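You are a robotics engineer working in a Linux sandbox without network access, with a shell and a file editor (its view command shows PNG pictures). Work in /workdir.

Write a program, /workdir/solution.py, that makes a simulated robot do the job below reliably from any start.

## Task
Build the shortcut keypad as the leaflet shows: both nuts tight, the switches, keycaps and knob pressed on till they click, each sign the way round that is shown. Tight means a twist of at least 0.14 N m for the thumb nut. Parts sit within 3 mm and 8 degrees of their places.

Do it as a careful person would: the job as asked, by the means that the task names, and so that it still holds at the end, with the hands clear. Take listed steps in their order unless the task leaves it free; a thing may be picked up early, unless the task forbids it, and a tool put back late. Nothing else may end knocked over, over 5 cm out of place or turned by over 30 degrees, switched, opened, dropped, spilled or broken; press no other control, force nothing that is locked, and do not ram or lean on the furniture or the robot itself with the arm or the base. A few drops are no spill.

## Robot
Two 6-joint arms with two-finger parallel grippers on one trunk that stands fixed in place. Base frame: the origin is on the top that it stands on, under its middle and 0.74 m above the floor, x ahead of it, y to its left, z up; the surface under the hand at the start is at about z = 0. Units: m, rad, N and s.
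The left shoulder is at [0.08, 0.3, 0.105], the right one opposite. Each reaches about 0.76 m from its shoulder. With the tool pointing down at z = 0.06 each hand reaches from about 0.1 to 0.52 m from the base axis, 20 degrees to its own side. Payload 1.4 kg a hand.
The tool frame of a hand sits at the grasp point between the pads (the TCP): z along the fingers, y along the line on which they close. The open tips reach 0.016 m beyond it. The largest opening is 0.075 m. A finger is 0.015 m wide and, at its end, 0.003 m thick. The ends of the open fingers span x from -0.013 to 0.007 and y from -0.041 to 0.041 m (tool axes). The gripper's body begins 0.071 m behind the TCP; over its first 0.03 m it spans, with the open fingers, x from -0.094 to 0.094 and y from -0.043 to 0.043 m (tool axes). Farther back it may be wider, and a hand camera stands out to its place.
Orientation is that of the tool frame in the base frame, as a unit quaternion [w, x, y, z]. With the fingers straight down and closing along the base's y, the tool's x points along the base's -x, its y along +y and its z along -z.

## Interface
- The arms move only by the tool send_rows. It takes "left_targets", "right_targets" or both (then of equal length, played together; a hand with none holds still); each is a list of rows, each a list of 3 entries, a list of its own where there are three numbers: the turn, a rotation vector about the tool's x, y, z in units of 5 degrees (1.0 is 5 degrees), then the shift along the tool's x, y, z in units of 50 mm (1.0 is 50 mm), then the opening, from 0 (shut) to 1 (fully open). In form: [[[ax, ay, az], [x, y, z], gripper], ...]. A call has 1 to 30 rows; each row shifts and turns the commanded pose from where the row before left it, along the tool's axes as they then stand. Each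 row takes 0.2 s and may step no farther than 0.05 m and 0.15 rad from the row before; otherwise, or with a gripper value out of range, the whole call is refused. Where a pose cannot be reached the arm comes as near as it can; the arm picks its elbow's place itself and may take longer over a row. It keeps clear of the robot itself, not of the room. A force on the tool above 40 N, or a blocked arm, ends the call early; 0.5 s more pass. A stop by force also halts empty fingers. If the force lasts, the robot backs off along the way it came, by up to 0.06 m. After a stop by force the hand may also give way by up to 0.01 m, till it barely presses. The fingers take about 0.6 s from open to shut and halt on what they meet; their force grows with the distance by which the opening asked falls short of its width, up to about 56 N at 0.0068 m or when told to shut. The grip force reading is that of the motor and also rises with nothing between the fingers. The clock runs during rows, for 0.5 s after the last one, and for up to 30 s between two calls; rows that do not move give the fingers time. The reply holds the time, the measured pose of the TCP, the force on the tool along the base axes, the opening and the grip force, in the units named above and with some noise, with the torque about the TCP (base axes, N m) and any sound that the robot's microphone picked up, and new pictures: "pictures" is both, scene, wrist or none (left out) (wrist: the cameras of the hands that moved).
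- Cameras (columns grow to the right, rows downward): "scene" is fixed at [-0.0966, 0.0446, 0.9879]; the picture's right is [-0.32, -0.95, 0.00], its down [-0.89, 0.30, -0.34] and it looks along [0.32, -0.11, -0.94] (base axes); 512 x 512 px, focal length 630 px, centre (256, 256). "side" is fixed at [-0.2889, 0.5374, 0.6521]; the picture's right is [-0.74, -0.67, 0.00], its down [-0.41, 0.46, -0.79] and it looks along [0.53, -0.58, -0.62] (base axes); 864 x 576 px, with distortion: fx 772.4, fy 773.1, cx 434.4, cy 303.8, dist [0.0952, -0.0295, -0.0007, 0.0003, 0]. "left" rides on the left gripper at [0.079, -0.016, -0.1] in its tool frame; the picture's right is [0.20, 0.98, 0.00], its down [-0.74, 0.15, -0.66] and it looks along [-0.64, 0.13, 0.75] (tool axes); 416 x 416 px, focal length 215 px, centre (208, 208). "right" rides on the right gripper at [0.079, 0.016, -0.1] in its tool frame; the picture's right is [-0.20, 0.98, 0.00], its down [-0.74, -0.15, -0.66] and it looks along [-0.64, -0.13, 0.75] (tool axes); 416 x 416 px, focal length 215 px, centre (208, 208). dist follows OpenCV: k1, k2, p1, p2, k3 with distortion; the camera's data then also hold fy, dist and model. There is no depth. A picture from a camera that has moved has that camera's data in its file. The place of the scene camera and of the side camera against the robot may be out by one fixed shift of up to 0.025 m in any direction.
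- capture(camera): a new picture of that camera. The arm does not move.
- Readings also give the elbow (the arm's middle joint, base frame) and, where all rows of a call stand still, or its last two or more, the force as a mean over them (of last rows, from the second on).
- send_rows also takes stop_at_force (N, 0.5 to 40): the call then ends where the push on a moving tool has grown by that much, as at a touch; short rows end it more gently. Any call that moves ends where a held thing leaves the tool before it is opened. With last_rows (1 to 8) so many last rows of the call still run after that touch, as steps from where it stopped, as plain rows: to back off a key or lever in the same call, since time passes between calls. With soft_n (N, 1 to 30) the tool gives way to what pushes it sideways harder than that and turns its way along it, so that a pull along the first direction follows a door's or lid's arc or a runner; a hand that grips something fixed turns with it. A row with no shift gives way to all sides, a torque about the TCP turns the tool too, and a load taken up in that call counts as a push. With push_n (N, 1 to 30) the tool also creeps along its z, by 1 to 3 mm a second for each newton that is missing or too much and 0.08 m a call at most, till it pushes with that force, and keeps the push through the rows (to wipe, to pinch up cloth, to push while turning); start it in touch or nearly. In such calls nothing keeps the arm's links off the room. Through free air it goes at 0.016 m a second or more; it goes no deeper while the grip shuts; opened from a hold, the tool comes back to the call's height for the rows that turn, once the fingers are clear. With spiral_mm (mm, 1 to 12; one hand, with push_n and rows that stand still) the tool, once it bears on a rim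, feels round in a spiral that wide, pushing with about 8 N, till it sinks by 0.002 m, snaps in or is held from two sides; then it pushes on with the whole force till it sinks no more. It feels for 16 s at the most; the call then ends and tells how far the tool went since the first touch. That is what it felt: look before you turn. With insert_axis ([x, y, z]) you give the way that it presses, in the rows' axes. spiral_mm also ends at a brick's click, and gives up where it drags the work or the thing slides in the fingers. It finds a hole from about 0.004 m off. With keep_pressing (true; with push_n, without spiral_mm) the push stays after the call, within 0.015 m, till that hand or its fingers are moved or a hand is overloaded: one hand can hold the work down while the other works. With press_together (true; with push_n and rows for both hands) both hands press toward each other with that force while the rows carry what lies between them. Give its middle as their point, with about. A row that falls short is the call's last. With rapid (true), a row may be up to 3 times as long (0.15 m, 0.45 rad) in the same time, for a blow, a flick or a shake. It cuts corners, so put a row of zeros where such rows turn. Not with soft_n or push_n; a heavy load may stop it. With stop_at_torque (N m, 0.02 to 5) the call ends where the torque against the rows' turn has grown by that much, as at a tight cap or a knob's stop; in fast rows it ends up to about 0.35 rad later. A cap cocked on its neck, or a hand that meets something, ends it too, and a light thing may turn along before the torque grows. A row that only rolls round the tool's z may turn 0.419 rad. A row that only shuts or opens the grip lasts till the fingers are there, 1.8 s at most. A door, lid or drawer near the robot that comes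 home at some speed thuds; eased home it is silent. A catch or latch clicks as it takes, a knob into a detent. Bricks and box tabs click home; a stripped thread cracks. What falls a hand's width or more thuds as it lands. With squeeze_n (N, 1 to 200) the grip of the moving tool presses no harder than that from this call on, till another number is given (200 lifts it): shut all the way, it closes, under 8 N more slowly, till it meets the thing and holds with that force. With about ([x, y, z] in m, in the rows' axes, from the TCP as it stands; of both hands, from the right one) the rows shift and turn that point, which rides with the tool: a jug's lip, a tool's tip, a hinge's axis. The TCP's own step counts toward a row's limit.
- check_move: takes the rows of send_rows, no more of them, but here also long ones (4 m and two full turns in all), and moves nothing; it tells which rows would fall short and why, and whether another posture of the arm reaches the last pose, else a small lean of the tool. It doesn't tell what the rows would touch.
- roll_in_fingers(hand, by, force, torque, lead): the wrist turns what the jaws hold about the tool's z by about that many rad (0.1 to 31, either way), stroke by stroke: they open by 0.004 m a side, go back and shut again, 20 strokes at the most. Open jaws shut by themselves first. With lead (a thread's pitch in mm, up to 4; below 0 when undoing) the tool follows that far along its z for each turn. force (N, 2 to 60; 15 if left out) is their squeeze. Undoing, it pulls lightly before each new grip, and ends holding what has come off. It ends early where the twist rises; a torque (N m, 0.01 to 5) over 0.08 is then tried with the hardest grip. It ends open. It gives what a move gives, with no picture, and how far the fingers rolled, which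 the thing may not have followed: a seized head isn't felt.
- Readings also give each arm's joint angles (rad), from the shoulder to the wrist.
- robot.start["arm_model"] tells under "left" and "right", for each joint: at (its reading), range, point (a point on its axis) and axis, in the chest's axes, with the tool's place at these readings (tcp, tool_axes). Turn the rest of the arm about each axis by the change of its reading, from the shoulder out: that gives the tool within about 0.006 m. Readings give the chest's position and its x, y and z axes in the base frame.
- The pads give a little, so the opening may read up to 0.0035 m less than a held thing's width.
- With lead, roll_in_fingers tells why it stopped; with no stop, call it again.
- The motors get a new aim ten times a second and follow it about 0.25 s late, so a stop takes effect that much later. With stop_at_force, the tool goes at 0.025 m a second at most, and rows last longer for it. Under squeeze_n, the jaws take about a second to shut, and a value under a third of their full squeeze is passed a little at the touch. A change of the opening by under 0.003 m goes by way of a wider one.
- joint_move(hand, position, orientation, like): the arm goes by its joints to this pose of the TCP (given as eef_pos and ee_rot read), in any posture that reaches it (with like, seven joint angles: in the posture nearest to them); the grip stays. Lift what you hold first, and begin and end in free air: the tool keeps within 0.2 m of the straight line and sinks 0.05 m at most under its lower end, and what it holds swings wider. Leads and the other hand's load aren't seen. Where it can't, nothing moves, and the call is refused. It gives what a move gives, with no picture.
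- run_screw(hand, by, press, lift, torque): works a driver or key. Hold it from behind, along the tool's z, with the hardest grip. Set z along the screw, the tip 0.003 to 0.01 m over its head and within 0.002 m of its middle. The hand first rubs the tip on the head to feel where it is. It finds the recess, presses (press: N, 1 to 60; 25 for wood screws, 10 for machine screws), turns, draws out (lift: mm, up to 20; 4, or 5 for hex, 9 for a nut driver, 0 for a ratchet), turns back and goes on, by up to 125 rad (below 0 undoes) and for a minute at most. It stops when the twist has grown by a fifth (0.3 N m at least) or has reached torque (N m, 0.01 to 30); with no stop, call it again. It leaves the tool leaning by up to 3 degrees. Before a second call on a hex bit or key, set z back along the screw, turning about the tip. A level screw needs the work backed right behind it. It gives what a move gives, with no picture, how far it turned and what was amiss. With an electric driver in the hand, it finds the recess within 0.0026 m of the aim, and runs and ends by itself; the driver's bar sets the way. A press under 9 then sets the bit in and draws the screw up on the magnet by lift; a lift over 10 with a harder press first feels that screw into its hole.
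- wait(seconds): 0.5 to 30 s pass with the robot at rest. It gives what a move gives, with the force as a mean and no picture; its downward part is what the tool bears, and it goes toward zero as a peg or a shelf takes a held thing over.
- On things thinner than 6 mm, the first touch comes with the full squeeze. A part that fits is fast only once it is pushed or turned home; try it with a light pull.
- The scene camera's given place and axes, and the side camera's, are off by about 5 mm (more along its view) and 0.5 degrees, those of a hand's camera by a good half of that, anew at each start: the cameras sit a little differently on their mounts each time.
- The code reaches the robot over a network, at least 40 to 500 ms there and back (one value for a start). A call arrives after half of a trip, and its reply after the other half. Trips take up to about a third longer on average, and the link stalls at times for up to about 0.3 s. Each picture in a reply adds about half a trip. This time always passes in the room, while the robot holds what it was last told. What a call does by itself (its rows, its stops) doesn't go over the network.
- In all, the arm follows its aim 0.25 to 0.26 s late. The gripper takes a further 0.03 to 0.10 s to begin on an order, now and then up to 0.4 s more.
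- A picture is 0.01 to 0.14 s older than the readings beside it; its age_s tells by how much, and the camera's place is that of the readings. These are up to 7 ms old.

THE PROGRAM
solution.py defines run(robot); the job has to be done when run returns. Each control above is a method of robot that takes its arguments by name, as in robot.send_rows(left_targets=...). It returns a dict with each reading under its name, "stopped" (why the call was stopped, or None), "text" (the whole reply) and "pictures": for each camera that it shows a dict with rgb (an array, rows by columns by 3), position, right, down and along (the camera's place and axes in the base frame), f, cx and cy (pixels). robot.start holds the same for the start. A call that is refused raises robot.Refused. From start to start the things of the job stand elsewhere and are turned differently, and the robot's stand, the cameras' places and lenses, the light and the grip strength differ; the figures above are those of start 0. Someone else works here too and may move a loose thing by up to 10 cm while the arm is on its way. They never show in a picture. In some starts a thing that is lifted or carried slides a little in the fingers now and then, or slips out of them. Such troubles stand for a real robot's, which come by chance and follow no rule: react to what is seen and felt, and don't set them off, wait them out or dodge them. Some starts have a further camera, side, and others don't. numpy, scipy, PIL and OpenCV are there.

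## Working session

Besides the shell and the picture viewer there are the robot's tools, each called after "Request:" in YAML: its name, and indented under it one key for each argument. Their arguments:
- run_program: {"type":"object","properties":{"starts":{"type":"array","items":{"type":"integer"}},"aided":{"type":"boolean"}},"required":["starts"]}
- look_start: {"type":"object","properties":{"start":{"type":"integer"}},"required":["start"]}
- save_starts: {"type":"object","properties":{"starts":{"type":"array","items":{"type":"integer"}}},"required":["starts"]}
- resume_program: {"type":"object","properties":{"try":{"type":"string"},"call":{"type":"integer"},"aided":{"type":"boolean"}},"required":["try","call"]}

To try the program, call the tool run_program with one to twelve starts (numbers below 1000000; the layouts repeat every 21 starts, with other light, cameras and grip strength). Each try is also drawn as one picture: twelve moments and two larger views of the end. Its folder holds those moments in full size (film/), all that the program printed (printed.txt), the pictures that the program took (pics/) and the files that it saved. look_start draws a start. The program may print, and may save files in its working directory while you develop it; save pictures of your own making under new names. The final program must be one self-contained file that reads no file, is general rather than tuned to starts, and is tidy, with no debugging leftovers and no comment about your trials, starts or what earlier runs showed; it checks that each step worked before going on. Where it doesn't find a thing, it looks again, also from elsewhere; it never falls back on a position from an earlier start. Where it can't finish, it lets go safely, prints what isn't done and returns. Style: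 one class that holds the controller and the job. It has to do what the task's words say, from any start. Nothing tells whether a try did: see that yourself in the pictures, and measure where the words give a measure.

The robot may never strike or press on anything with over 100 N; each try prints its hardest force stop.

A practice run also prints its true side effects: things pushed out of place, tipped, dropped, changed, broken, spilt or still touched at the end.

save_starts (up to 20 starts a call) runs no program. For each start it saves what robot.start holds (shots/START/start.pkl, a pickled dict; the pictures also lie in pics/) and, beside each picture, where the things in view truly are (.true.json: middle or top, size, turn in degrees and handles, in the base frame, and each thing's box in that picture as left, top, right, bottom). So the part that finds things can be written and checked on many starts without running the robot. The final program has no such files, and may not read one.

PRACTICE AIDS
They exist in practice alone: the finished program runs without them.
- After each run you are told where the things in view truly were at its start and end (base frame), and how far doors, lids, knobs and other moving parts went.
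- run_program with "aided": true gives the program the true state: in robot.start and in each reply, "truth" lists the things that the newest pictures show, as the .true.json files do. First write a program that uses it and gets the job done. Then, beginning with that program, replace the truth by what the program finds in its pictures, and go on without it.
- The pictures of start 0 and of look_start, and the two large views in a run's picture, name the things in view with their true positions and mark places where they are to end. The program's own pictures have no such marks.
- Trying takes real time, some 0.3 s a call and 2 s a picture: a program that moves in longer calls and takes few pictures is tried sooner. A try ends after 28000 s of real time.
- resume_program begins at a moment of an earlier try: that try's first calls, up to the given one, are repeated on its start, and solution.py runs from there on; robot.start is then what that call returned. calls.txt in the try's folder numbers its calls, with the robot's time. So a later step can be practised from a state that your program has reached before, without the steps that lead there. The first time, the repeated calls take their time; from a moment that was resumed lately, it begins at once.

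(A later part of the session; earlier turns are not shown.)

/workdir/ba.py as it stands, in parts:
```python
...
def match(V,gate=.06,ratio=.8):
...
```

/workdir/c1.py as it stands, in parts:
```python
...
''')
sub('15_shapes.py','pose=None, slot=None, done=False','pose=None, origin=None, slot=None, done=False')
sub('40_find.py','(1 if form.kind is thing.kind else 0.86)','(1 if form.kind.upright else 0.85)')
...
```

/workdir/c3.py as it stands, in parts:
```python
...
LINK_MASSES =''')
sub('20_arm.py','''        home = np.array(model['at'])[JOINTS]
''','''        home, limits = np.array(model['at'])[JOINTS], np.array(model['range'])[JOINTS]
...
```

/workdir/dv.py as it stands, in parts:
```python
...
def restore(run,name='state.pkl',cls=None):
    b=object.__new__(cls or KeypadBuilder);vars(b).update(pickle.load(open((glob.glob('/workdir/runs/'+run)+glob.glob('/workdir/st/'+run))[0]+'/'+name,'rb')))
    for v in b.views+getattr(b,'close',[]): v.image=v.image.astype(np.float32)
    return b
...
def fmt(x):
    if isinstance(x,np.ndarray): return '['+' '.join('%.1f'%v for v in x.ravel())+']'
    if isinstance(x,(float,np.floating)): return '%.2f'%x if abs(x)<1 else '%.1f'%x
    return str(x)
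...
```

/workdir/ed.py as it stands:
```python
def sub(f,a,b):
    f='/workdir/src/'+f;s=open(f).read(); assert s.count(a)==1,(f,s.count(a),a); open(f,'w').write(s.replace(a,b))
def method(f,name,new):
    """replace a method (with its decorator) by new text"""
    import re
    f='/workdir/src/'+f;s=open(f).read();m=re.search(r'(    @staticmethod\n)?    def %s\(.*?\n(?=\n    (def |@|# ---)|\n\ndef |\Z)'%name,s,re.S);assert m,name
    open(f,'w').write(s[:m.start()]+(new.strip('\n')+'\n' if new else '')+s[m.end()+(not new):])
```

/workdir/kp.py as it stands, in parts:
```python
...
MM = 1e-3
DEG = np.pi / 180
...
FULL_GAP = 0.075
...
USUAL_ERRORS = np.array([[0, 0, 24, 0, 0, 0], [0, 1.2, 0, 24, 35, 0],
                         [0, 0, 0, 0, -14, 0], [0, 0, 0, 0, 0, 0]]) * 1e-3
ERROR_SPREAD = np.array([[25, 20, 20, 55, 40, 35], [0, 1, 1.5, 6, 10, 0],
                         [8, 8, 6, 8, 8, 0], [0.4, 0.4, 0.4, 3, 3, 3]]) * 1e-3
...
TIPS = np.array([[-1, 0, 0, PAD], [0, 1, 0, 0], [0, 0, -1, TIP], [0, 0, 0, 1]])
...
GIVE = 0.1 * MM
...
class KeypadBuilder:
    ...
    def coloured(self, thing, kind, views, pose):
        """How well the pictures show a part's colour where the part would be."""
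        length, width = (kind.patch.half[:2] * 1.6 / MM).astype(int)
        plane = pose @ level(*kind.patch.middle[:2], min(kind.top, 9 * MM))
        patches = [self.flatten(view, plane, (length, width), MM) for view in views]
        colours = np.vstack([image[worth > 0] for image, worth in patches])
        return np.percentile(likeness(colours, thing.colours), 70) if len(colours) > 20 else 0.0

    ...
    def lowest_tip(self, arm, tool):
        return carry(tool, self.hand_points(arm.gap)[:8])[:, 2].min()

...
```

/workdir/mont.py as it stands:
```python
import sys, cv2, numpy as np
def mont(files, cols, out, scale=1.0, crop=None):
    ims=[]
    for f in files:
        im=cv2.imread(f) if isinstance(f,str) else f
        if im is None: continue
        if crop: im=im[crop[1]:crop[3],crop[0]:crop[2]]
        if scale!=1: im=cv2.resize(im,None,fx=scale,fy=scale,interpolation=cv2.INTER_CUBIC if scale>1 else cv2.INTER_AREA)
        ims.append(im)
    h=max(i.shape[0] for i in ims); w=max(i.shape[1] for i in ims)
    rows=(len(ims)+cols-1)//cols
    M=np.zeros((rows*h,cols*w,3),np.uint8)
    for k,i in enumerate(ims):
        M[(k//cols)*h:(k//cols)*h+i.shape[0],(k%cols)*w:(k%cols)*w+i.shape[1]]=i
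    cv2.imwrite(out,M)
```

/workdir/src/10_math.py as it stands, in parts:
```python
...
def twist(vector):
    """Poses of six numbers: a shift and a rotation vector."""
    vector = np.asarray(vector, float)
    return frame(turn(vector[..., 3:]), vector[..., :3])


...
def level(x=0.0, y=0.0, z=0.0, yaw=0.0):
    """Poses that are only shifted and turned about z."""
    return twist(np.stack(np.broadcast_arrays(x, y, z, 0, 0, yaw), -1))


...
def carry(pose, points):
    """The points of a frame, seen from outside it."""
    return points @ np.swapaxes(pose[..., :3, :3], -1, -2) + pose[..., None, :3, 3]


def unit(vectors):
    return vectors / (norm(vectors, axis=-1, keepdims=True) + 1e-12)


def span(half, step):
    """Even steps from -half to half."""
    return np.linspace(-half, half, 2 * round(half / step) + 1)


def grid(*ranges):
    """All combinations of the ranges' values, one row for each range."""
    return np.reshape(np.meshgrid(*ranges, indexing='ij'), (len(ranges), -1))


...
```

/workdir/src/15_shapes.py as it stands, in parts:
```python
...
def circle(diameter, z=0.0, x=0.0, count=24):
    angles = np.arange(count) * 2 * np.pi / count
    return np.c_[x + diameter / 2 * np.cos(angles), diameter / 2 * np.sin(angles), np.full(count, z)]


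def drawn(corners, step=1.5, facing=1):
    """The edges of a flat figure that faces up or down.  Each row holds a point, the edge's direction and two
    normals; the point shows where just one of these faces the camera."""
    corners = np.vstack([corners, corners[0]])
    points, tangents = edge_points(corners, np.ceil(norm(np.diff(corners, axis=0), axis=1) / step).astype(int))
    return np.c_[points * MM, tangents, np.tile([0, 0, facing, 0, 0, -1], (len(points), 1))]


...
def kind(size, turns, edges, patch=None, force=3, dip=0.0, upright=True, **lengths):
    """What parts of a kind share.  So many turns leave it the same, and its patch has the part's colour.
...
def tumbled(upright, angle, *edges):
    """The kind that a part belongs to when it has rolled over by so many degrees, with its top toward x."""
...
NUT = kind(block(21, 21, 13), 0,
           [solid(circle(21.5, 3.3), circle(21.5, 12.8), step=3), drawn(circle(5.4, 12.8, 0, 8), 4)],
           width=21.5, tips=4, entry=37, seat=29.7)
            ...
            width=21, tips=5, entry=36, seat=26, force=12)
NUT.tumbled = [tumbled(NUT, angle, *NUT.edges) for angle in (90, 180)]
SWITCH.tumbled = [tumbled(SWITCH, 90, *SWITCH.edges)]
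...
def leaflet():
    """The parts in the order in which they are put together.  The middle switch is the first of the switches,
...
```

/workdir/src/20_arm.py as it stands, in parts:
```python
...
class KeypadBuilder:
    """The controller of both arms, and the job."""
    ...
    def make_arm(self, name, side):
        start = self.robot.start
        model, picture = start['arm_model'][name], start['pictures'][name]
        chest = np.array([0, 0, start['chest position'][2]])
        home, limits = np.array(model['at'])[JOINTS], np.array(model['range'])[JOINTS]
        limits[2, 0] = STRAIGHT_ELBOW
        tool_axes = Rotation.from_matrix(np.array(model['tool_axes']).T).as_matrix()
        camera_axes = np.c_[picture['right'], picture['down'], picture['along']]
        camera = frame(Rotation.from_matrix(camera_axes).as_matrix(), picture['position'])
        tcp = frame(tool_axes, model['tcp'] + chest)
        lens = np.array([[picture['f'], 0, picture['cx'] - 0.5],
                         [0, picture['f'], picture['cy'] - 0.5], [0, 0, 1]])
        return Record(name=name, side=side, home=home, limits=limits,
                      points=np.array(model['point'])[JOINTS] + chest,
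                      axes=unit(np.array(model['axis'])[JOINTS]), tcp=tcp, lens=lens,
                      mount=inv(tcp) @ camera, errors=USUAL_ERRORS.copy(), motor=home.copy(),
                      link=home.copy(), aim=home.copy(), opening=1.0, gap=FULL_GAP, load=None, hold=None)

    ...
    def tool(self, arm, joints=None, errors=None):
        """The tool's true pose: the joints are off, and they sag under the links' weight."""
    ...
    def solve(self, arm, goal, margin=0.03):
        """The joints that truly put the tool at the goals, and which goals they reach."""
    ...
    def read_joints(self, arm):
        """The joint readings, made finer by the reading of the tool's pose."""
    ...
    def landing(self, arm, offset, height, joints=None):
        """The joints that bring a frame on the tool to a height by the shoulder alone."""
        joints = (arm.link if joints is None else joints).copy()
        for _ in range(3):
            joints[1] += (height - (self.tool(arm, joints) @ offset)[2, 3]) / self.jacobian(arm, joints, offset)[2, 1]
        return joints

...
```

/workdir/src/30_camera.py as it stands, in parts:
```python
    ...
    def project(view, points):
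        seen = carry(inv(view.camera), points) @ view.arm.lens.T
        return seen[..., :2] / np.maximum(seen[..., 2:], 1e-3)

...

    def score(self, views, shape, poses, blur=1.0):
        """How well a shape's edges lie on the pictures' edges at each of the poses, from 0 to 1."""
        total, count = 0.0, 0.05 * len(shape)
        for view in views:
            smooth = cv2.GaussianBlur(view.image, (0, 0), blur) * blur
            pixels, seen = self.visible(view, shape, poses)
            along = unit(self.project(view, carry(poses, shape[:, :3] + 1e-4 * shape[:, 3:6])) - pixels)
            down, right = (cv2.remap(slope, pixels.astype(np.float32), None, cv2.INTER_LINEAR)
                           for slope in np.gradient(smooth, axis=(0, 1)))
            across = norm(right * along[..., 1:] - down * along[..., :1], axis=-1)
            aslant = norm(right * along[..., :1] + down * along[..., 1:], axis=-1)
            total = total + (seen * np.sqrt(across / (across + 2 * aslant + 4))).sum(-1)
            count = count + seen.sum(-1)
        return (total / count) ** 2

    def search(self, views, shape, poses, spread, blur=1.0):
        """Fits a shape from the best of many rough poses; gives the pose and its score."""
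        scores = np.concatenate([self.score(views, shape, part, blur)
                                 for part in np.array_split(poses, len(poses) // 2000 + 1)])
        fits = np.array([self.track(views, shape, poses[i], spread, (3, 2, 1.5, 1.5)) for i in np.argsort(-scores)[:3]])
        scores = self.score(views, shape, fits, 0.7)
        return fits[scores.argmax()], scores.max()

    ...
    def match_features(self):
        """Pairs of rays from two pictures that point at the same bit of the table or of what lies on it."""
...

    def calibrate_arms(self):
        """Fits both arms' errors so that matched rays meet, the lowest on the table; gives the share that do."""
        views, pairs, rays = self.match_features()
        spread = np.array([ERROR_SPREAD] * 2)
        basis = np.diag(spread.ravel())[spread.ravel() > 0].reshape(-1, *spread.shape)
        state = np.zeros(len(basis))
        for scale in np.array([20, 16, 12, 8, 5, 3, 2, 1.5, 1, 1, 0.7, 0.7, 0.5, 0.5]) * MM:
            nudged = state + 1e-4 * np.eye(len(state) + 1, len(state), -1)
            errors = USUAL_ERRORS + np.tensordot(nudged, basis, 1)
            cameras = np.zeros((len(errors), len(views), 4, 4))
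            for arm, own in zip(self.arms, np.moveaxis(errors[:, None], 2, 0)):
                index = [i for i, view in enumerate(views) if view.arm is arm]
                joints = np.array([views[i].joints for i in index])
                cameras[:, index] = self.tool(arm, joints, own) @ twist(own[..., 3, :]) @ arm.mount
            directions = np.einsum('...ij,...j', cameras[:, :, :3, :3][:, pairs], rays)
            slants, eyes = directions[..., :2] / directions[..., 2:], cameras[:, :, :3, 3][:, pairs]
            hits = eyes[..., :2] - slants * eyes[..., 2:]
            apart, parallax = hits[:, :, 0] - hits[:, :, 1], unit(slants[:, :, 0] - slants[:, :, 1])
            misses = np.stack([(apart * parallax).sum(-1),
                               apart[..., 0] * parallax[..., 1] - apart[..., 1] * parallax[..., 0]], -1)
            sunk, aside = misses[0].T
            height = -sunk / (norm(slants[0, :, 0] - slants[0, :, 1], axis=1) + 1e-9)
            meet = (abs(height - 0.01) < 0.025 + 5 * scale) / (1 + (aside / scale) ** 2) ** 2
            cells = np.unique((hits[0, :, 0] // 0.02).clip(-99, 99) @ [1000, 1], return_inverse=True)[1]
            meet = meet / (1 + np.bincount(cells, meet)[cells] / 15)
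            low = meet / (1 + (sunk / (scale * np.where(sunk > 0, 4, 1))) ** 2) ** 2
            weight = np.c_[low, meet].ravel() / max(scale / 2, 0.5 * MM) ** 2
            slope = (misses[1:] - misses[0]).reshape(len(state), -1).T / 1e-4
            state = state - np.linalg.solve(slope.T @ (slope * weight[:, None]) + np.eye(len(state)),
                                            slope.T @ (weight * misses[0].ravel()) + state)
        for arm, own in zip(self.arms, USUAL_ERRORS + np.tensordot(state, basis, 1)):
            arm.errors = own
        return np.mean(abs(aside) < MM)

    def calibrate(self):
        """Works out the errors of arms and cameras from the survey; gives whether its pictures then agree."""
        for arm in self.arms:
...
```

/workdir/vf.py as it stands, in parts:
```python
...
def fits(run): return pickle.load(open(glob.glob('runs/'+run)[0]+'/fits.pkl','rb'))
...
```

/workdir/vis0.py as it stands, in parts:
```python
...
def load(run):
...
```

View /workdir/view/a.png

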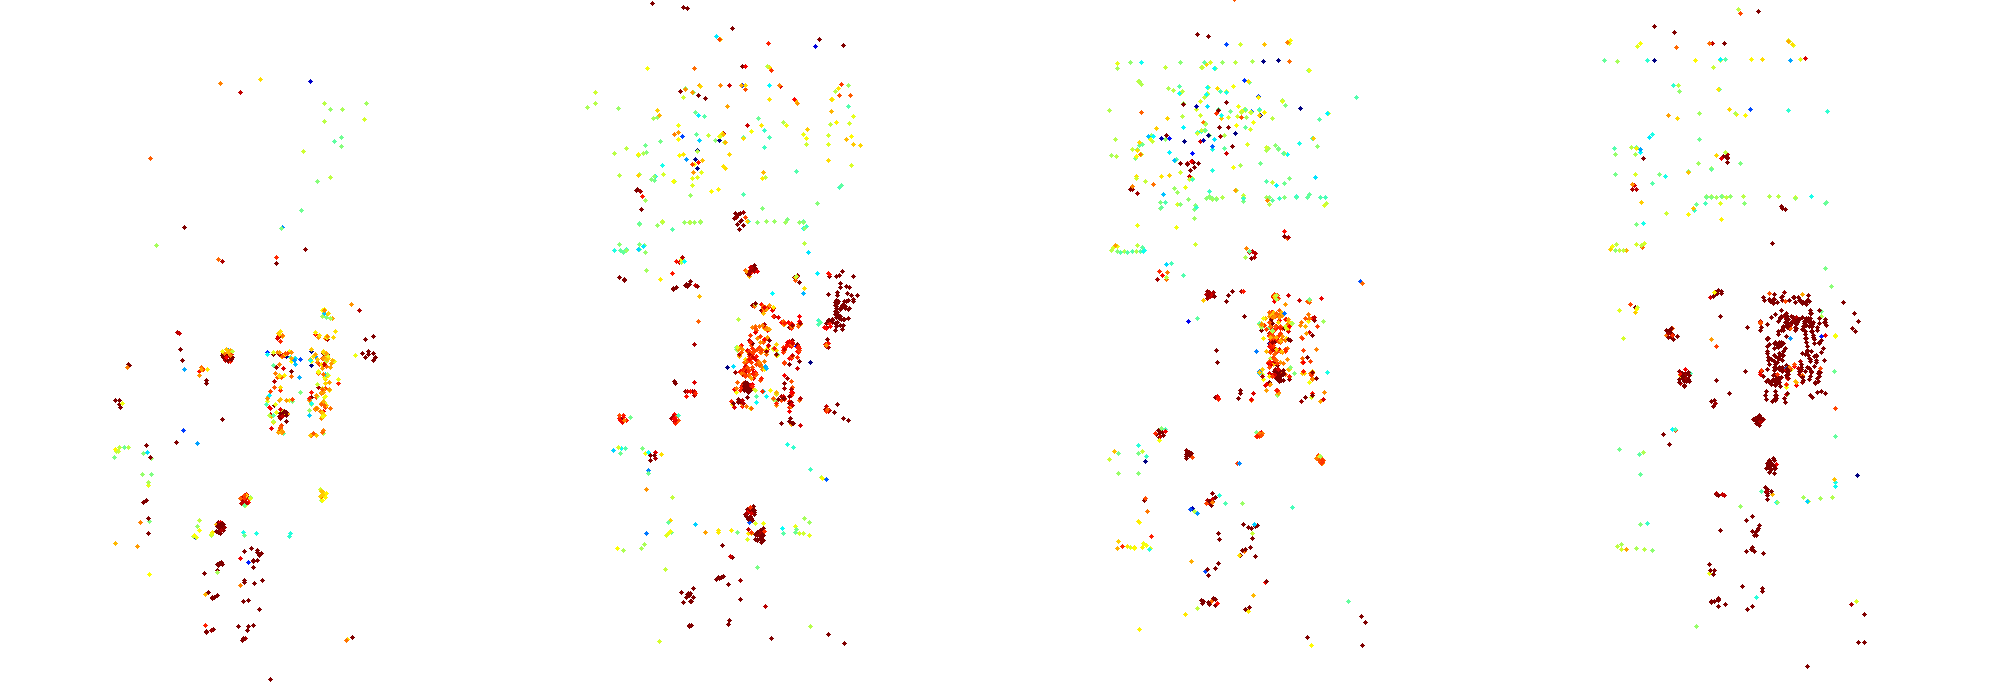

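```bash
cd /workdir && cat ed.py mk.sh && python - <<'E'
from ed import *
method('30_camera.py','calibrate_arms','''    def calibrate_arms(self):
        """Fits both arms' errors so that matched rays meet, the lowest on the table, and that the fingertips are
        on the table where they have felt it; gives the share of the rays that meet."""
        views, pairs, rays = self.match_features()
        spread = np.array([ERROR_SPREAD] * 2)
        basis = np.diag(spread.ravel())[spread.ravel() > 0].reshape(-1, *spread.shape)
        state = np.zeros(len(basis))
        for scale in np.array([20, 16, 12, 8, 5, 3, 2, 1.5, 1, 1, 0.7, 0.7, 0.5, 0.5]) * MM:
            nudged = state + 1e-4 * np.eye(len(state) + 1, len(state), -1)
            errors = USUAL_ERRORS + np.tensordot(nudged, basis, 1)
            cameras, tips = np.zeros((len(errors), len(views), 4, 4)), np.zeros((len(errors), 0))
            for arm, own in zip(self.arms, np.moveaxis(errors[:, None], 2, 0)):
                index = [i for i, view in enumerate(views) if view.arm is arm]
                joints = np.array([views[i].joints for i in index])
                cameras[:, index] = self.tool(arm, joints, own) @ twist(own[..., 3, :]) @ arm.mount
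                tips = np.hstack([tips, (self.tool(arm, arm.touches, own) @ TIPS)[..., 2, 3]])
            directions = np.einsum('...ij,...j', cameras[:, :, :3, :3][:, pairs], rays)
            slants, eyes = directions[..., :2] / directions[..., 2:], cameras[:, :, :3, 3][:, pairs]
            hits = eyes[..., :2] - slants * eyes[..., 2:]
            apart, parallax = hits[:, :, 0] - hits[:, :, 1], unit(slants[:, :, 0] - slants[:, :, 1])
            sunk = (apart * parallax).sum(-1)
            aside = apart[..., 0] * parallax[..., 1] - apart[..., 1] * parallax[..., 0]
            height = -sunk[0] / (norm(slants[0, :, 0] - slants[0, :, 1], axis=1) + 1e-9)
            meet = (abs(height - 0.01) < 0.025 + 5 * scale) / (1 + (aside[0] / scale) ** 2) ** 2
            cells = np.unique((hits[0, :, 0] // 0.02).clip(-99, 99) @ [1000, 1], return_inverse=True)[1]
            meet = meet / (1 + np.bincount(cells, meet)[cells] / 15)
            low = meet / (1 + (sunk[0] / (scale * np.where(sunk[0] > 0, 4, 1))) ** 2) ** 2
            weight = np.r_[low, meet, np.full(tips.shape[1], 5)] / max(scale / 2, 0.5 * MM) ** 2
            misses = np.hstack([sunk, aside, tips + 5 * GIVE])
            slope = (misses[1:] - misses[0]).T / 1e-4
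            state = state - np.linalg.solve(slope.T @ (slope * weight[:, None]) + np.eye(len(state)),
                                            slope.T @ (weight * misses[0]) + state)
        for arm, own in zip(self.arms, USUAL_ERRORS + np.tensordot(state, basis, 1)):
            arm.errors = own
        return np.mean(abs(aside[0]) < MM)
''')
sub('20_arm.py',"link=home.copy(), aim=home.copy(), opening=1.0, gap=FULL_GAP, load=None, hold=None)","link=home.copy(), aim=home.copy(), opening=1.0, gap=FULL_GAP, load=None, hold=None,\n                      touches=np.empty((0, 6)))")
E
./mk.sh; cat > z4.py <<'E'
from dv import *
for run in sys.argv[1:]:
    b=restore(run);L=pickle.load(open('runs/'+run+'/log.pkl','rb'));T=[[],[]];cur=''
    for v in b.views: v.arm=b.arms[v.arm.name=='right']
    for l in open('runs/'+run+'/log.txt'):
        w=l.split()
        if len(w)>3 and w[2]=='checkpoint': cur=w[3]
        if len(w)>3 and w[2]=='felt' and cur!='board':
            n,k,r=L[int(w[0])];i='right_targets' in k;a=b.arms[i];b.reply=r;q=b.read_joints(a);a.gap=r[a.name+'_finger_gap']
            t=b.tool(a,q);h=b.lowest_tip(a,t)+GIVE*(r[a.name+'_wrist_force'][2]-5)
            T[i].append(b.landing(a,TIPS,h,q))
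    res=lambda:' / '.join(fmt(-(b.tool(a,np.array(t).reshape(-1,6))@TIPS)[:,2,3]*1e3-.5) for a,t in zip(b.arms,T))
    print(run,res())
    for a,t in zip(b.arms,T):
        t=np.array(t).reshape(-1,6);a.touches=t[np.argsort(t[:,2])[[0,len(t)//2,-1]]] if len(t) else t
    print('  %.2f     '%b.calibrate_arms(),res())
    for a in b.arms: print('     ',a.name[0],' | '.join(' '.join('%4.0f'%(v*1e3) for v in r) for r in a.errors))
E
python z4.py 067_start223 067_start228 067_start230 067_start224 061_start148 061_start155 059_start144 059_start139 059_start132 061_start147
```

```text
def sub(f,a,b):
    f='/workdir/src/'+f;s=open(f).read(); assert s.count(a)==1,(f,s.count(a),a); open(f,'w').write(s.replace(a,b))
def method(f,name,new):
    """replace a method (with its decorator) by new text"""
    import re
    f='/workdir/src/'+f;s=open(f).read();m=re.search(r'(    @staticmethod\n)?    def %s\(.*?\n(?=\n    (def |@|# ---)|\n\ndef |\Z)'%name,s,re.S);assert m,name
    open(f,'w').write(s[:m.start()]+(new.strip('\n')+'\n' if new else '')+s[m.end()+(not new):])
#!/bin/sh
cd /workdir; cat src/*.py > kp.py; python3 -m pyflakes kp.py 2>/dev/null; python3 -c "import kp"
067_start223 [1.2] / [6.5 6.3 6.3 6.2 6.5]
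  0.61      [-0.0] / [0.2 0.1 0.1 -0.2 0.4]
      l   -4    3   17  -24    7  -42 |    0    1    1   10   20    0 |    1   -0   -0   10  -20    0 |   -0    0    0   -3   -1    0
      r    4   -7   23  -33   11   45 |    0    1   -0   12   36    0 |   -1    0    1  -11   -1    0 |    0    0    0    0    1    1
067_start228 [1.0 -0.7 3.1 1.0 -1.3 1.8 1.5 3.0 8.5 2.6] / [3.3 5.6 0.7 0.8 2.3]
  0.58      [0.1 -0.5 0.9 -0.6 -0.2 0.5 -0.0 -0.6 0.2 -0.4] / [0.1 0.3 -0.2 -0.8 -0.2]
      l   -6    9   15   -1   -2   15 |    0    1    2    7   11    0 |    1    1   -0    1  -24    0 |   -1   -0   -1   -4   -8    0
      r    2  -12   32  -30  -23   25 |    0    1   -0   18   33    0 |   -1   -1    1   -7  -10    0 |   -0   -0   -0    1    1    1
067_start230 [5.6 2.2 6.5 4.3 0.6] / [0.6 -1.1 -0.5 2.6 1.8 -0.5 -2.0 -0.5 0.3]
  0.60      [0.7 -0.3 -0.0 0.0 -0.2] / [0.2 -0.6 0.1 0.7 0.6 0.0 -0.1 -0.2 -0.0]
      l    2   -4   25  -34    8   21 |    0    1   -0   11   26    0 |   -0   -2    0    5  -16    0 |   -1   -0   -0   -1   -3   -0
      r   -1    5   14  -22    2  -43 |    0    1    0   12   31    0 |    0    2   -1   -0  -20    0 |   -0    0    0    2    4   -0
067_start224 [1.2 -0.5 -0.1 1.6 0.4 -1.4 1.6 2.0 5.4 3.4 2.7] / [-1.0 0.9 0.2 -0.3]
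  0.61      [0.1 -0.0 -0.3 0.3 -0.2 -0.4 0.2 -0.4 0.2 -0.5 0.6] / [-0.2 0.2 -0.1 -0.4]
      l   -1  -15   26   -6  -32  -30 |    0    1   -0   10   27    0 |   -1   -0   -0    7   -3    0 |   -0   -0   -1   -2   -1    0
      r   -6    2   30    7   -3  -67 |    0    1   -0    9   22    0 |    1    0   -1   -5  -18    0 |   -0   -0    0   -0   -0   -0
061_start148 [5.0 -5.3 2.2 2.4] / [4.4 0.4 8.5 -0.7 3.9 3.9 3.8]
  0.55      [-0.3 -0.3 0.4 -0.7] / [-0.5 -0.3 0.2 -1.8 -0.0 0.9 -0.1]
      l  -10   -0   21 -110  -81  -29 |    0    0   -1   10   23    0 |   -2   -1   -2   12  -20    0 |   -0   -0   -0   -6    0    1
      r  -26   -6   29  -30    3  -20 |    0    1   -1   10   33    0 |    2    1    2   -2   -7    0 |    0    0   -0   -0    2   -0
061_start155 [-1.4 3.2 2.3 4.5 -0.1] / [2.4 5.9 4.3 5.8 5.6 2.0 -0.6 1.1 5.0 1.8 1.0 0.7]
  0.58      [-0.1 -0.4 -0.1 0.1 -1.1] / [-1.2 0.2 -2.4 0.2 -0.0 0.3 -0.9 -0.5 -0.4 -1.2 -0.1 -0.2]
      l    0   -1   34  -72  -22   42 |    0    1   -1   11   30    0 |   -2    1    3    5  -17    0 |   -0   -0   -0   -2    3    0
      r  -10  -16   20  -18   -2   28 |    0    1   -0   10   37    0 |    2   -1    1   -1   -3    0 |    1    0   -0    2    4    0
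059_start144 [1.2 -0.8 3.3 0.6 -2.0 2.0 1.6 1.5 7.0 2.4 2.6 2.4] / [3.2 2.7 3.7 -0.9 -0.9 3.8 3.1 3.1]
  0.58      [0.3 -0.1 0.7 -0.4 0.0 0.3 -0.0 -0.3 0.0 -0.2 0.1 -0.1] / [-0.2 0.4 0.1 -0.1 -0.4 -0.0 0.2 0.1]
      l   -5    1   30   -4   -2    7 |    0    1   -1   11   26    0 |    1    2   -1    3  -22    0 |   -0    0   -0    1   -3   -0
      r    3   -9   16  -11  -23   25 |    0    1   -1   11   30    0 |   -1   -2   -4   -5  -11    0 |   -0   -0    0   -1    1    1
059_start139 [1.4 1.0 1.3 1.3 -2.2 -3.3 1.9 -2.3 -0.6 -3.2 -3.4 -4.3 4.4] / [6.1 -0.9 1.8 -0.5 -0.1 -0.3 -0.9 -0.2 0.4 1.6]
  0.53      [1.5 1.0 1.3 1.3 -1.0 -2.2 1.7 -0.4 0.0 -0.6 -0.4 -0.2 0.0] / [6.6 -0.1 2.2 -0.2 0.2 0.0 -0.5 0.2 0.7 1.9]
      l   -2  -19   35  -36    9  -37 |    0    2    1   21   27    0 |    1   -2    3    8   -5    0 |   -0   -0   -0   -4   -1    1
      r    3   -1   14  -26   10   42 |    0    2   -0   13   37    0 |   -1    2   -1   -5  -13    0 |   -0   -0   -0    1    1    1
059_start132 [-1.8 2.5 -1.3 1.3 4.5 1.6 5.0 2.1 3.9 2.5 3.4] / [2.9 2.0 -2.9 4.7 -2.9 -0.3 1.8 1.7 1.2 1.5 1.8]
  0.57      [-1.0 1.2 -0.2 0.1 2.0 0.2 2.2 1.0 1.7 0.1 1.3] / [-0.2 -0.3 -0.4 4.2 1.5 -0.3 0.5 0.5 0.0 0.3 0.6]
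      l  -10  -13   36   10   11  -31 |    0    1    1   27   32    0 |    4   -4    2   12    1    0 |   -1   -0    0   -0   -0    1
      r   13   -6   36  -53   21  -39 |    0    1   -0   17   32    0 |   -4    4    4    1   -5    0 |   -1    0   -0   -0   -6   -1
061_start147 [0.3 0.0 0.7 -3.3 -5.6 -6.4 -6.5 -0.6 -0.3 2.4 2.0 2.5 0.6 2.4] / [-0.6 0.0 -0.4 -0.5 -1.1 0.1 -0.9 -0.8 -0.3 0.7]
  0.49      [-1.5 0.6 -2.3 2.1 -1.1 -0.7 -1.9 3.9 4.1 -1.0 2.0 0.1 -2.4 0.0] / [0.2 -1.5 -0.2 -0.0 -0.3 -1.4 -0.9 -0.0 -0.3 -2.2]
      l  -21  -29   69  -33    7  -11 |    0    3    3   25   45    0 |    5    3    9   -5  -26    0 |   -1   -0   -0   -3    2    1
      r   13  -10   37  -83  -56   42 |    0    1   -2   10   28    0 |   -5   -3    2   -7  -14    0 |    0    0   -0    3    1   -1
```

```bash
cd /workdir; grep -v trim runs/067_start223/log.txt | sed -n '/checkpoint second nut/,$p' | cut -c1-150 | grep -v "keypad 0\|descend"; grep -v trim runs/067_start230/log.txt | sed -n '/checkpoint cream/,$p' | cut -c1-150
```

```text
209 415s checkpoint second nut
214 422s plan second nut True right True 0.79 0.00 2 10.0 [153.0 118.0]
222 439s confirm second nut 0.37 [1.2 2.2 -0.6] 0 #26 | z0-13 t0
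227 445s felt 5.9 0.00 5.1 [3.2 -3.7]
231 450s before 0.34 [0.3 1.7 0.1 0.2 -0.2 -0.2] #27
232 452s gap 19.8 [-0.5 -2.2 2.3] | z1-14 t0
235 454s MISHAP the second nut slipped out of the fingers [] | z0-20 t90 [52.0 119.0]
249 482s located second nut 0.30 [54.9 117.0 -0.1] 0 | z0-20 t90
254 488s plan second nut True right True 0.79 0.00 2 10.0 [153.0 119.2]
262 504s confirm second nut 0.26 [-5.7 4.5 0.1] 0 #29 | z0-20 t90
267 510s felt 6.3 3.0 4.5 [3.1 -4.1]
271 514s before 0.19 [2.7 -2.6 1.0 0.1 -0.3 0.1] #30
273 517s before 0.21 [-1.2 1.4 -1.3 -0.3 -0.2 0.8] #31
274 519s gap 12.6 [1.1 -2.3 1.2] | z0-20 t90
274 519s MISHAP the fingers missed the second nut [] | z0-20 t90 [53.0 122.0]
288 547s located second nut 0.26 [56.9 121.2 -0.0] 0 | z0-20 t90
293 553s plan second nut True right True 0.84 0.00 2 10.0 [153.6 118.9]
302 571s confirm second nut 0.25 [-6.1 4.8 0.1] 0 #33 | z0-20 t90
307 577s felt 6.5 0.00 3.7 [3.0 -3.6]
312 582s before 0.21 [0.7 -2.9 0.8 0.4 -0.2 -0.1] #34
313 585s gap 12.8 [-0.9 3.3 -1.0] | z0-20 t90
313 585s MISHAP the fingers missed the second nut [] | z0-20 t90 [52.0 123.0]
327 614s located second nut 0.24 [52.2 121.9 -0.1] 1 | z0-20 t90
335 621s plan second nut False right False 13.2 3.0 5 10.0 [260.0 -80.0]
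337 628s confirm second nut 0.33 [2.3 -1.0 -0.5] 1 #35 | z0-20 t90
344 636s short? ["row 1 (row 1: the arm would meet the robot's body; short by 0.003 m and 0.0 rad)"]
344 636s felt 5.6 6.0 -0.10 [2.8 0.8]
344 636s MISHAP the fingers do not come down beside the second nut [] | z0-20 t90 [52.0 123.0]
358 665s located second nut 0.21 [55.4 125.1 -0.0] 0 | z0-20 t90
362 669s plan second nut True right True 0.85 0.00 2 10.0 [152.9 118.8]
370 685s confirm second nut 0.28 [-4.5 -2.5 -0.4] 1 #37 | z0-20 t90
381 693s plan second nut False right False 15.8 0.00 9 10.0 [260.0 -80.0]
383 703s confirm second nut 0.28 [3.5 -1.9 -0.4] 0 #38 | z0-20 t90
385 703s plan second nut True right True 0.85 0.00 2 10.0 [153.9 118.7]
392 717s confirm second nut 0.27 [-1.9 1.8 -0.3] 1 #40 | z0-20 t90
398 724s plan second nut False left False 12.3 3.0 4 10.0 [260.0 120.0]
400 731s confirm second nut 0.29 [-1.1 -0.5 0.0] 0 #41 | z0-20 t90
404 737s plan second nut True right True 0.85 0.00 2 10.0 [153.3 118.8]
412 754s confirm second nut 0.27 [-3.6 0.3 -0.1] 1 #43 | z0-20 t90
423 761s plan second nut False left False 16.5 5.5 9 10.0 [340.0 80.0]
425 770s confirm second nut 0.30 [7.4 -5.4 0.0] 0 #44 | z0-20 t90
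429 775s plan second nut True right True 0.80 0.00 2 10.0 [152.8 119.0]
440 796s confirm second nut 0.26 [-4.1 5.1 -0.1] 0 #46 | z0-20 t90
444 801s felt 5.3 0.00 3.5 [3.9 -4.8]
453 810s before 0.21 [0.1 -1.5 1.5 0.2 -0.6 -0.3] #47
454 813s gap 12.6 [0.4 1.0 -0.7] | z0-21 t91
454 813s MISHAP the fingers missed the second nut [] | z0-21 t91 [53.0 119.0]
706 1219s STUCK the second nut is nowhere to be seen
708 1226s FAILED
833 1426s checkpoint cream keycap
841 1434s plan cream keycap True left False 9.8 2.5 6 10.0 [200.0 100.0]
843 1443s confirm cream keycap 0.01 [4.3 -6.1 -0.0] 0 #98 | z0-11 t0
855 1471s located cream keycap 0.50 [57.2 -211.5 0.2] 0 | z0-11 t0
```

```bash
cd /workdir && cat vf.py; python vf.py '067_start223:26,27,29,30,33,34,35,37,38,40,41,43,44,46,47' 5 3
```

```text
# vf.py run idxs cols zoom [half] : overlays of logged fits
from dv import *
from mont import mont
b=object.__new__(KeypadBuilder)
def ov(f,z=2,half=None,dots=True):
    name,call,v,sh,P=f[:5];px,seen=b.visible(v,sh,P);im=v.image
    if half: c=px.mean(0).round();o=c-half;im=cv2.getRectSubPix(im,(2*half+1,2*half+1),tuple(map(float,c)))
    else: o=np.zeros(2);im=im[:300]
    im=cv2.resize(im,None,fx=z,fy=z,interpolation=cv2.INTER_LANCZOS4);im=(255*(im/255.)**.8).astype(np.uint8)
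    if dots:
      for u in px[seen]: cv2.circle(im,tuple(((u-o+.5)*z).astype(int).tolist()),1,(255,0,255),-1)
    cv2.putText(im,'%s %d'%(name,call),(3,14),0,.5,(255,255,0),1);return im[...,::-1]
def fits(run): return pickle.load(open(glob.glob('runs/'+run)[0]+'/fits.pkl','rb'))
if __name__=='__main__':
    ims=[]
    for item in sys.argv[1].split('+'):
        run,idx=item.split(':');F=fits(run);ims+=[ov(F[i],float(sys.argv[3]),int(sys.argv[4]) if len(sys.argv)>4 else None) for i in map(int,idx.split(','))]
    mont(ims,int(sys.argv[2]),'view/a.png')
```

View /workdir/view/a.png

```text
read_image /workdir/view/a.png failed: ret.returncode=1, ret.stderr=b'convert: the picture is 6240x2700 pixels; each side may be at most 4096\n'
```

```bash
cd /workdir && python vf.py '067_start223:26,27,29,30,33,34,35,37,38,40,41,43,44,46,47' 5 3.5 42
```

```text
(no output)
```

View /workdir/view/a.png

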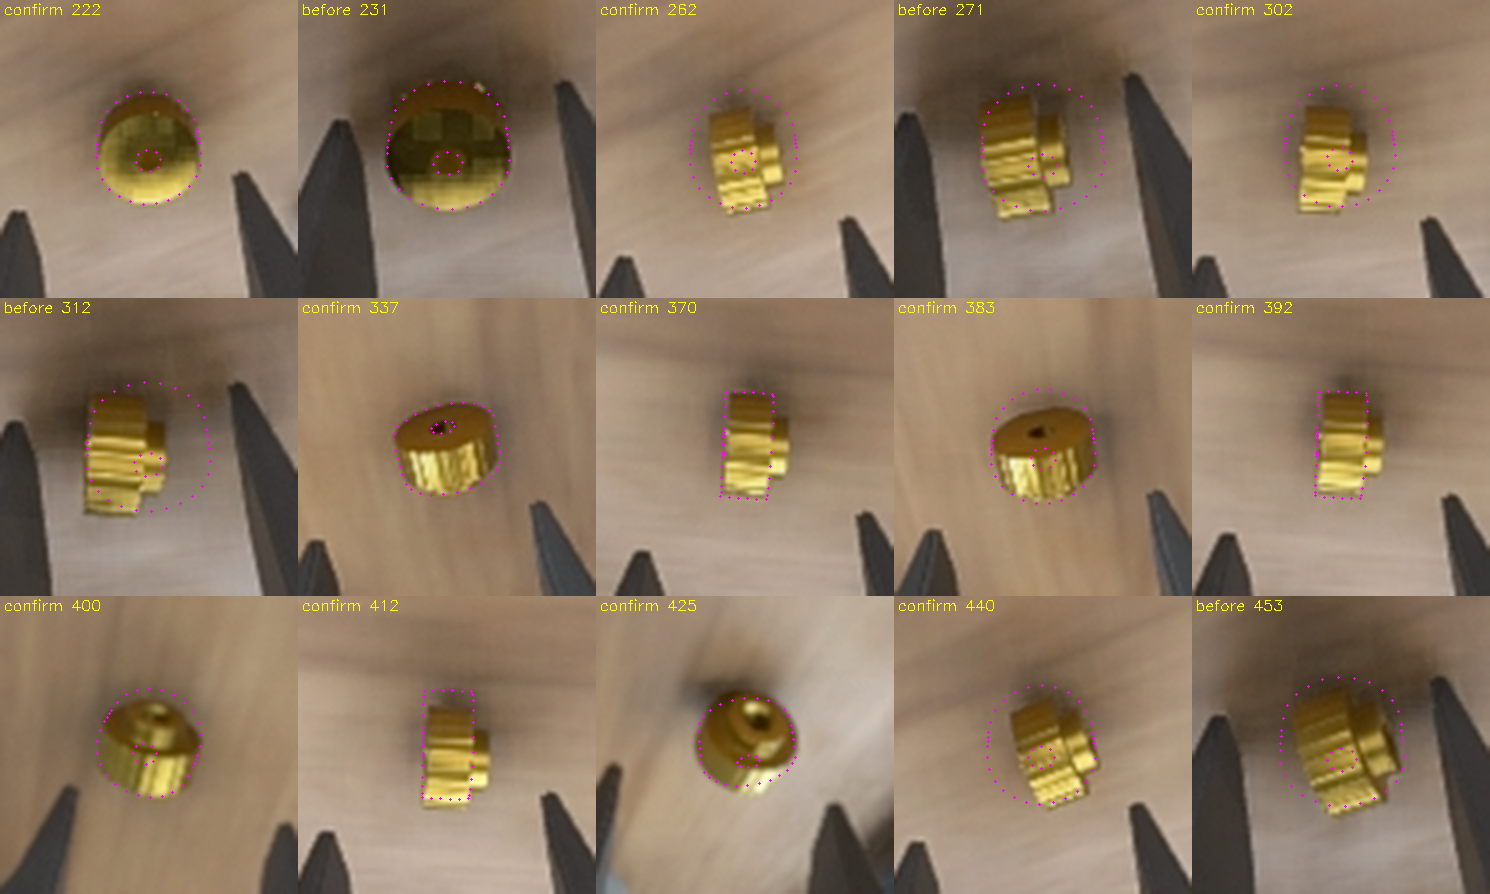

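```bash
cd /workdir && python - <<'E'
from dv import *
from collections import Counter
L=pickle.load(open('runs/067_start230/log.pkl','rb'));print(len(L))
C=Counter()
for i in range(856,len(L)):
    n,k,r=L[i];a='left' if 'left_targets' in k else 'right'
    if n=='check_move':
        t=r['text'];m=re.search(r'\(row (\d+): ([^;)]*)',t);C[a,len(k[a+'_targets']),m.groups() if m else t[:50]]+=1
    else: C[a,n]+=1
for k,v in sorted(C.items(),key=str): print(k,v)
for i in (858,859,860,900,1000): print(L[i][2]['text'][:500])
for t in L[855][2]['truth']: print(t['name'],t['centre'],t.get('turn'))
E
ls runs/067_start230/pics | tail -8
```

```text
1791
('left', 14, ('7', "the arm would meet the robot's body")) 12
('left', 14, ('7', 'the arm would meet the other arm')) 24
('left', 14, ('8', "the arm would meet the robot's body")) 219
('left', 14, ('8', 'the arm would meet the other arm')) 6
('left', 14, ('9', "the arm would meet the robot's body")) 27
('right', 'send_rows') 1
('right', 14, ('5', "the arm would meet the robot's body")) 12
('right', 14, ('6', "the arm would meet the robot's body")) 100
('right', 14, ('7', "the arm would meet the robot's body")) 395
('right', 14, ('8', "the arm would meet the robot's body")) 138
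('right', 9, 'every row is in reach') 1
left hand would fall short: row 8, 9, 10, 11, 12, 13, 14 (row 8: the arm would meet the robot's body; short by 0.008 m and 0.0 rad; no clear posture reaches the last pose from here)
left hand would fall short: row 8, 9, 10, 11, 12, 13, 14 (row 8: the arm would meet the robot's body; short by 0.009 m and 0.0 rad; no clear posture reaches the last pose from here)
left hand would fall short: row 8, 9, 10, 11, 12, 13, 14 (row 8: the arm would meet the robot's body; short by 0.004 m and 0.0 rad; no clear posture reaches the last pose from here)
left hand would fall short: row 8, 9, 10, 11, 12, 13, 14 (row 8: the arm would meet the robot's body; short by 0.013 m and 0.0 rad; no clear posture reaches the last pose from here)
right hand would fall short: row 5, 6, 7, 8, 9, 10, 11, 12, 13, 14 (row 5: the arm would meet the robot's body; short by 0.02 m and 0.122 rad; no clear posture reaches the last pose from here)
keypad base [0.233, -0.076, 0.019] None
circuit board [0.24, -0.077, 0.027] None
switch plate [0.24, -0.077, 0.023] None
thumb nut [0.234, -0.171, 0.032] None
thumb nut [0.246, 0.018, 0.032] None
red key switch [0.244, -0.017, 0.028] None
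blue key switch [0.242, -0.041, 0.028] None
yellow key switch [0.241, -0.065, 0.028] None
green key switch [0.239, -0.089, 0.028] None
brown key switch [0.238, -0.113, 0.028] None
teal keycap [0.244, -0.017, 0.037] None
orange keycap [0.242, -0.041, 0.037] None
purple keycap [0.241, -0.065, 0.037] None
pink keycap [0.239, -0.089, 0.037] None
cream keycap [0.058, -0.214, 0.006] None
knurled knob [0.397, -0.386, 0.009] None
909_right.json
909_right.png
911_right.json
911_right.png
913_right.json
913_right.png
915_right.json
915_right.png
```

```bash
cd /workdir && cat > z5.py <<'E'
from dv import *
D=[]
for run in sorted(glob.glob('runs/05[389]*')+glob.glob('runs/06[1-7]*')):
    try: F=pickle.load(open(run+'/fits.pkl','rb'))
    except Exception: continue
    for l in open(run+'/log.txt'):
        m=re.match(r'\d+ \d+s confirm ([a-z ]+) (\S+) .*#(\d+) \| z(-?\d+)-(\d+) t(\d+)',l)
        if m and m[1] not in('board','plate') and float(m[2])>.15:
            f=F[int(m[3])];D.append((run[5:],m[1],float(m[2]),int(m[3]),int(m[4]),int(m[6]),f[2],f[4]))
up=[d for d in D if d[5]<20];tu=[d for d in D if d[5]>=20]
print(len(up),len(tu));print([d[:6] for d in tu])
pickle.dump(up[::3]+tu,open('forms.pkl','wb'))
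E
python z5.py
```

```text
435 21
[('061_start159', 'purple keycap', 0.36, 91, 0, 180), ('061_start159', 'purple keycap', 0.34, 94, -1, 100), ('061_start159', 'purple keycap', 0.32, 95, -1, 100), ('061_start159', 'purple keycap', 0.39, 97, -1, 100), ('063_start149', 'purple keycap', 0.3, 67, 21, 27), ('063_start149', 'purple keycap', 0.3, 68, 21, 27), ('063_start149', 'purple keycap', 0.27, 69, 21, 27), ('063_start149', 'purple keycap', 0.25, 70, 21, 27), ('063_start149', 'purple keycap', 0.29, 71, 21, 27), ('067_start145', 'teal keycap', 0.38, 81, -1, 101), ('067_start145', 'teal keycap', 0.33, 83, -1, 101), ('067_start223', 'second nut', 0.26, 29, 0, 90), ('067_start223', 'second nut', 0.25, 33, 0, 90), ('067_start223', 'second nut', 0.33, 35, 0, 90), ('067_start223', 'second nut', 0.28, 37, 0, 90), ('067_start223', 'second nut', 0.28, 38, 0, 90), ('067_start223', 'second nut', 0.27, 40, 0, 90), ('067_start223', 'second nut', 0.29, 41, 0, 90), ('067_start223', 'second nut', 0.27, 43, 0, 90), ('067_start223', 'second nut', 0.3, 44, 0, 90), ('067_start223', 'second nut', 0.26, 46, 0, 90)]
```

```bash
cd /workdir && python - <<'E'
from ed import *
sub('15_shapes.py',"NUT.tumbled = [tumbled(NUT, angle, *NUT.edges) for angle in (90, 180)]","HUB = [drawn(circle(diameter, count=12), 3, facing=-1) for diameter in (12, 4.6)]\nNUT.tumbled = [tumbled(NUT, angle, *NUT.edges, *HUB) for angle in (90, 180)]")
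sub('30_camera.py',"def score(self, views, shape, poses, blur=1.0):","def score(self, views, shape, poses, blur=1.0, faint=4):")
sub('30_camera.py',"2 * aslant + 4)","2 * aslant + faint)")
E
./mk.sh; cat > z6.py <<'E'
from dv import *
b=object.__new__(KeypadBuilder);TH={t.name:t for t in leaflet()}
D=pickle.load(open(sys.argv[1] if sys.argv[1:] else 'forms.pkl','rb'));R=[]
for run,name,sure,idx,z,tilt,v,pose in D:
    t=TH[name];row=[]
    for K in (4,16):
      KeypadBuilder.score.__defaults__=(1.0,K);out=[]
      for form in t.forms:
        x,y,yaw=grid(span(6,1.5),span(6,1.5),np.arange(0,360/(form.kind.turns or 360),15))
        poses=level(pose[0,3]+x*MM,pose[1,3]+y*MM,pose[2,3],yaw*DEG)
        p,s=b.search([v],form.shape,poses,[2,2,.5,.1,.1,8])
        out.append((p,s,b.coloured(t,form.kind,[v],p)))
      row.append(out)
    R.append(row)
pickle.dump(R,open('forms_fit.pkl','wb'))
E
time python z6.py; cat > z7.py <<'E'
from dv import *
b=object.__new__(KeypadBuilder);TH={t.name:t for t in leaflet()}
D=pickle.load(open('forms.pkl','rb'));R=pickle.load(open('forms_fit.pkl','rb'))
def region(v,shape,pose):
    px=b.project(v,carry(pose,shape[:,:3]));m=np.zeros(v.free.shape,np.uint8)
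    cv2.fillConvexPoly(m,(cv2.convexHull(px.astype(np.float32))*16).astype(np.int32),1,shift=4)
    w=int(np.sqrt(m.sum())*.12)+1
    di=lambda n:cv2.dilate(m,cv2.getStructuringElement(cv2.MORPH_ELLIPSE,(2*n+1,)*2));er=lambda n:cv2.erode(m,cv2.getStructuringElement(cv2.MORPH_ELLIPSE,(2*n+1,)*2))
    I=v.image[(er(1)-er(w+1)>0)&(v.free>0)];O=v.image[(di(w+1)-di(1)>0)&(v.free>0)]
    if min(len(I),len(O))<10: return 0
    X=np.vstack([I,O]);lab=np.r_[np.ones(len(I)),np.zeros(len(O))];X=np.log(X+15);X=X-.7*X.mean(1,keepdims=True)
    nn=cKDTree(X).query(X,15)[1];return np.mean((2*lab[nn].mean(1)-1)**2)
def report(title,f):
    up,tu={}, []
    for d,row in zip(D,R):
        if 20<d[5]<70: continue
        t=TH[d[1]];s=np.array(f(d,t,row));k=round(d[5]/90);r=np.delete(s,k).max()/s[k]
        if k: tu.append(r)
        else: up.setdefault(d[1].split()[-1],[]).append(r)
    print(title,' '.join('%s %s'%(n,np.round(np.sort(r)[[len(r)//2,-3,-2,-1]],2).tolist()) for n,r in up.items()));print('    tumbled',np.round(tu,2).tolist())
if __name__=='__main__':
  for i in (0,1):
    report('K%d'%i,lambda d,t,row:[s*c for p,s,c in row[i]])
    report('K%d nocolour'%i,lambda d,t,row:[s for p,s,c in row[i]])
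    report('K%d K40'%i,lambda d,t,row:[b.score([d[6]],f.shape,p[None],.7,40)[0] for f,(p,s,c) in zip(t.forms,row[i])])
    report('K%d region'%i,lambda d,t,row:[region(d[6],f.shape,p) for f,(p,s,c) in zip(t.forms,row[i])])
    report('K%d region*s'%i,lambda d,t,row:[s*region(d[6],f.shape,p) for f,(p,s,c) in zip(t.forms,row[i])])
E
python z7.py
```

```text
K0 nut [0.79, 0.98, 0.99, 1.17] switch [0.94, 0.99, 0.99, 1.02] keycap [0.92, 1.04, 1.05, 1.06] knob [1.01, 0.99, 1.01, 1.01]
    tumbled [0.77, 0.89, 0.97, 0.67, 0.86, 0.79, 0.83, 0.97, 0.88, 1.08, 0.82, 1.06, 0.9, 1.03, 0.91, 0.86]
K0 nocolour nut [0.8, 0.95, 0.97, 1.21] switch [0.94, 0.99, 0.99, 1.02] keycap [0.92, 1.04, 1.05, 1.06] knob [1.0, 0.99, 1.0, 1.01]
    tumbled [0.78, 0.93, 1.02, 0.67, 0.86, 0.79, 0.83, 0.96, 0.88, 1.02, 0.81, 1.05, 0.9, 0.95, 0.79, 0.85]
K0 K40 nut [0.77, 1.01, 1.05, 1.58] switch [0.95, 1.03, 1.04, 1.05] keycap [0.78, 1.0, 1.04, 1.04] knob [1.0, 0.99, 1.0, 1.01]
    tumbled [0.72, 0.92, 1.11, 0.52, 0.85, 0.8, 0.7, 1.05, 0.91, 1.32, 0.84, 1.18, 0.86, 1.11, 0.88, 0.82]
real	1m0.076s
user	0m51.848s
sys	0m7.484s
/workdir/z7.py:11: RuntimeWarning: divide by zero encountered in log
  X=np.vstack([I,O]);lab=np.r_[np.ones(len(I)),np.zeros(len(O))];X=np.log(X+15);X=X-.7*X.mean(1,keepdims=True)
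/workdir/z7.py:11: RuntimeWarning: invalid value encountered in subtract
  X=np.vstack([I,O]);lab=np.r_[np.ones(len(I)),np.zeros(len(O))];X=np.log(X+15);X=X-.7*X.mean(1,keepdims=True)
Traceback (most recent call last):
  File "/workdir/z7.py", line 26, in <module>
    report('K%d region'%i,lambda d,t,row:[region(d[6],f.shape,p) for f,(p,s,c) in zip(t.forms,row[i])])
    ~~~~~~^^^^^^^^^^^^^^^^^^^^^^^^^^^^^^^^^^^^^^^^^^^^^^^^^^^^^^^^^^^^^^^^^^^^^^^^^^^^^^^^^^^^^^^^^^^^^
  File "/workdir/z7.py", line 17, in report
    t=TH[d[1]];s=np.array(f(d,t,row));k=round(d[5]/90);r=np.delete(s,k).max()/s[k]
                          ~^^^^^^^^^
  File "/workdir/z7.py", line 26, in <lambda>
    report('K%d region'%i,lambda d,t,row:[region(d[6],f.shape,p) for f,(p,s,c) in zip(t.forms,row[i])])
                                          ~~~~~~^^^^^^^^^^^^^^^^
  File "/workdir/z7.py", line 12, in region
    nn=cKDTree(X).query(X,15)[1];return np.mean((2*lab[nn].mean(1)-1)**2)
       ~~~~~~~^^^
  File "scipy/spatial/_ckdtree.pyx", line 560, in scipy.spatial._ckdtree.cKDTree.__init__
ValueError: data must be finite, check for nan or inf values
```

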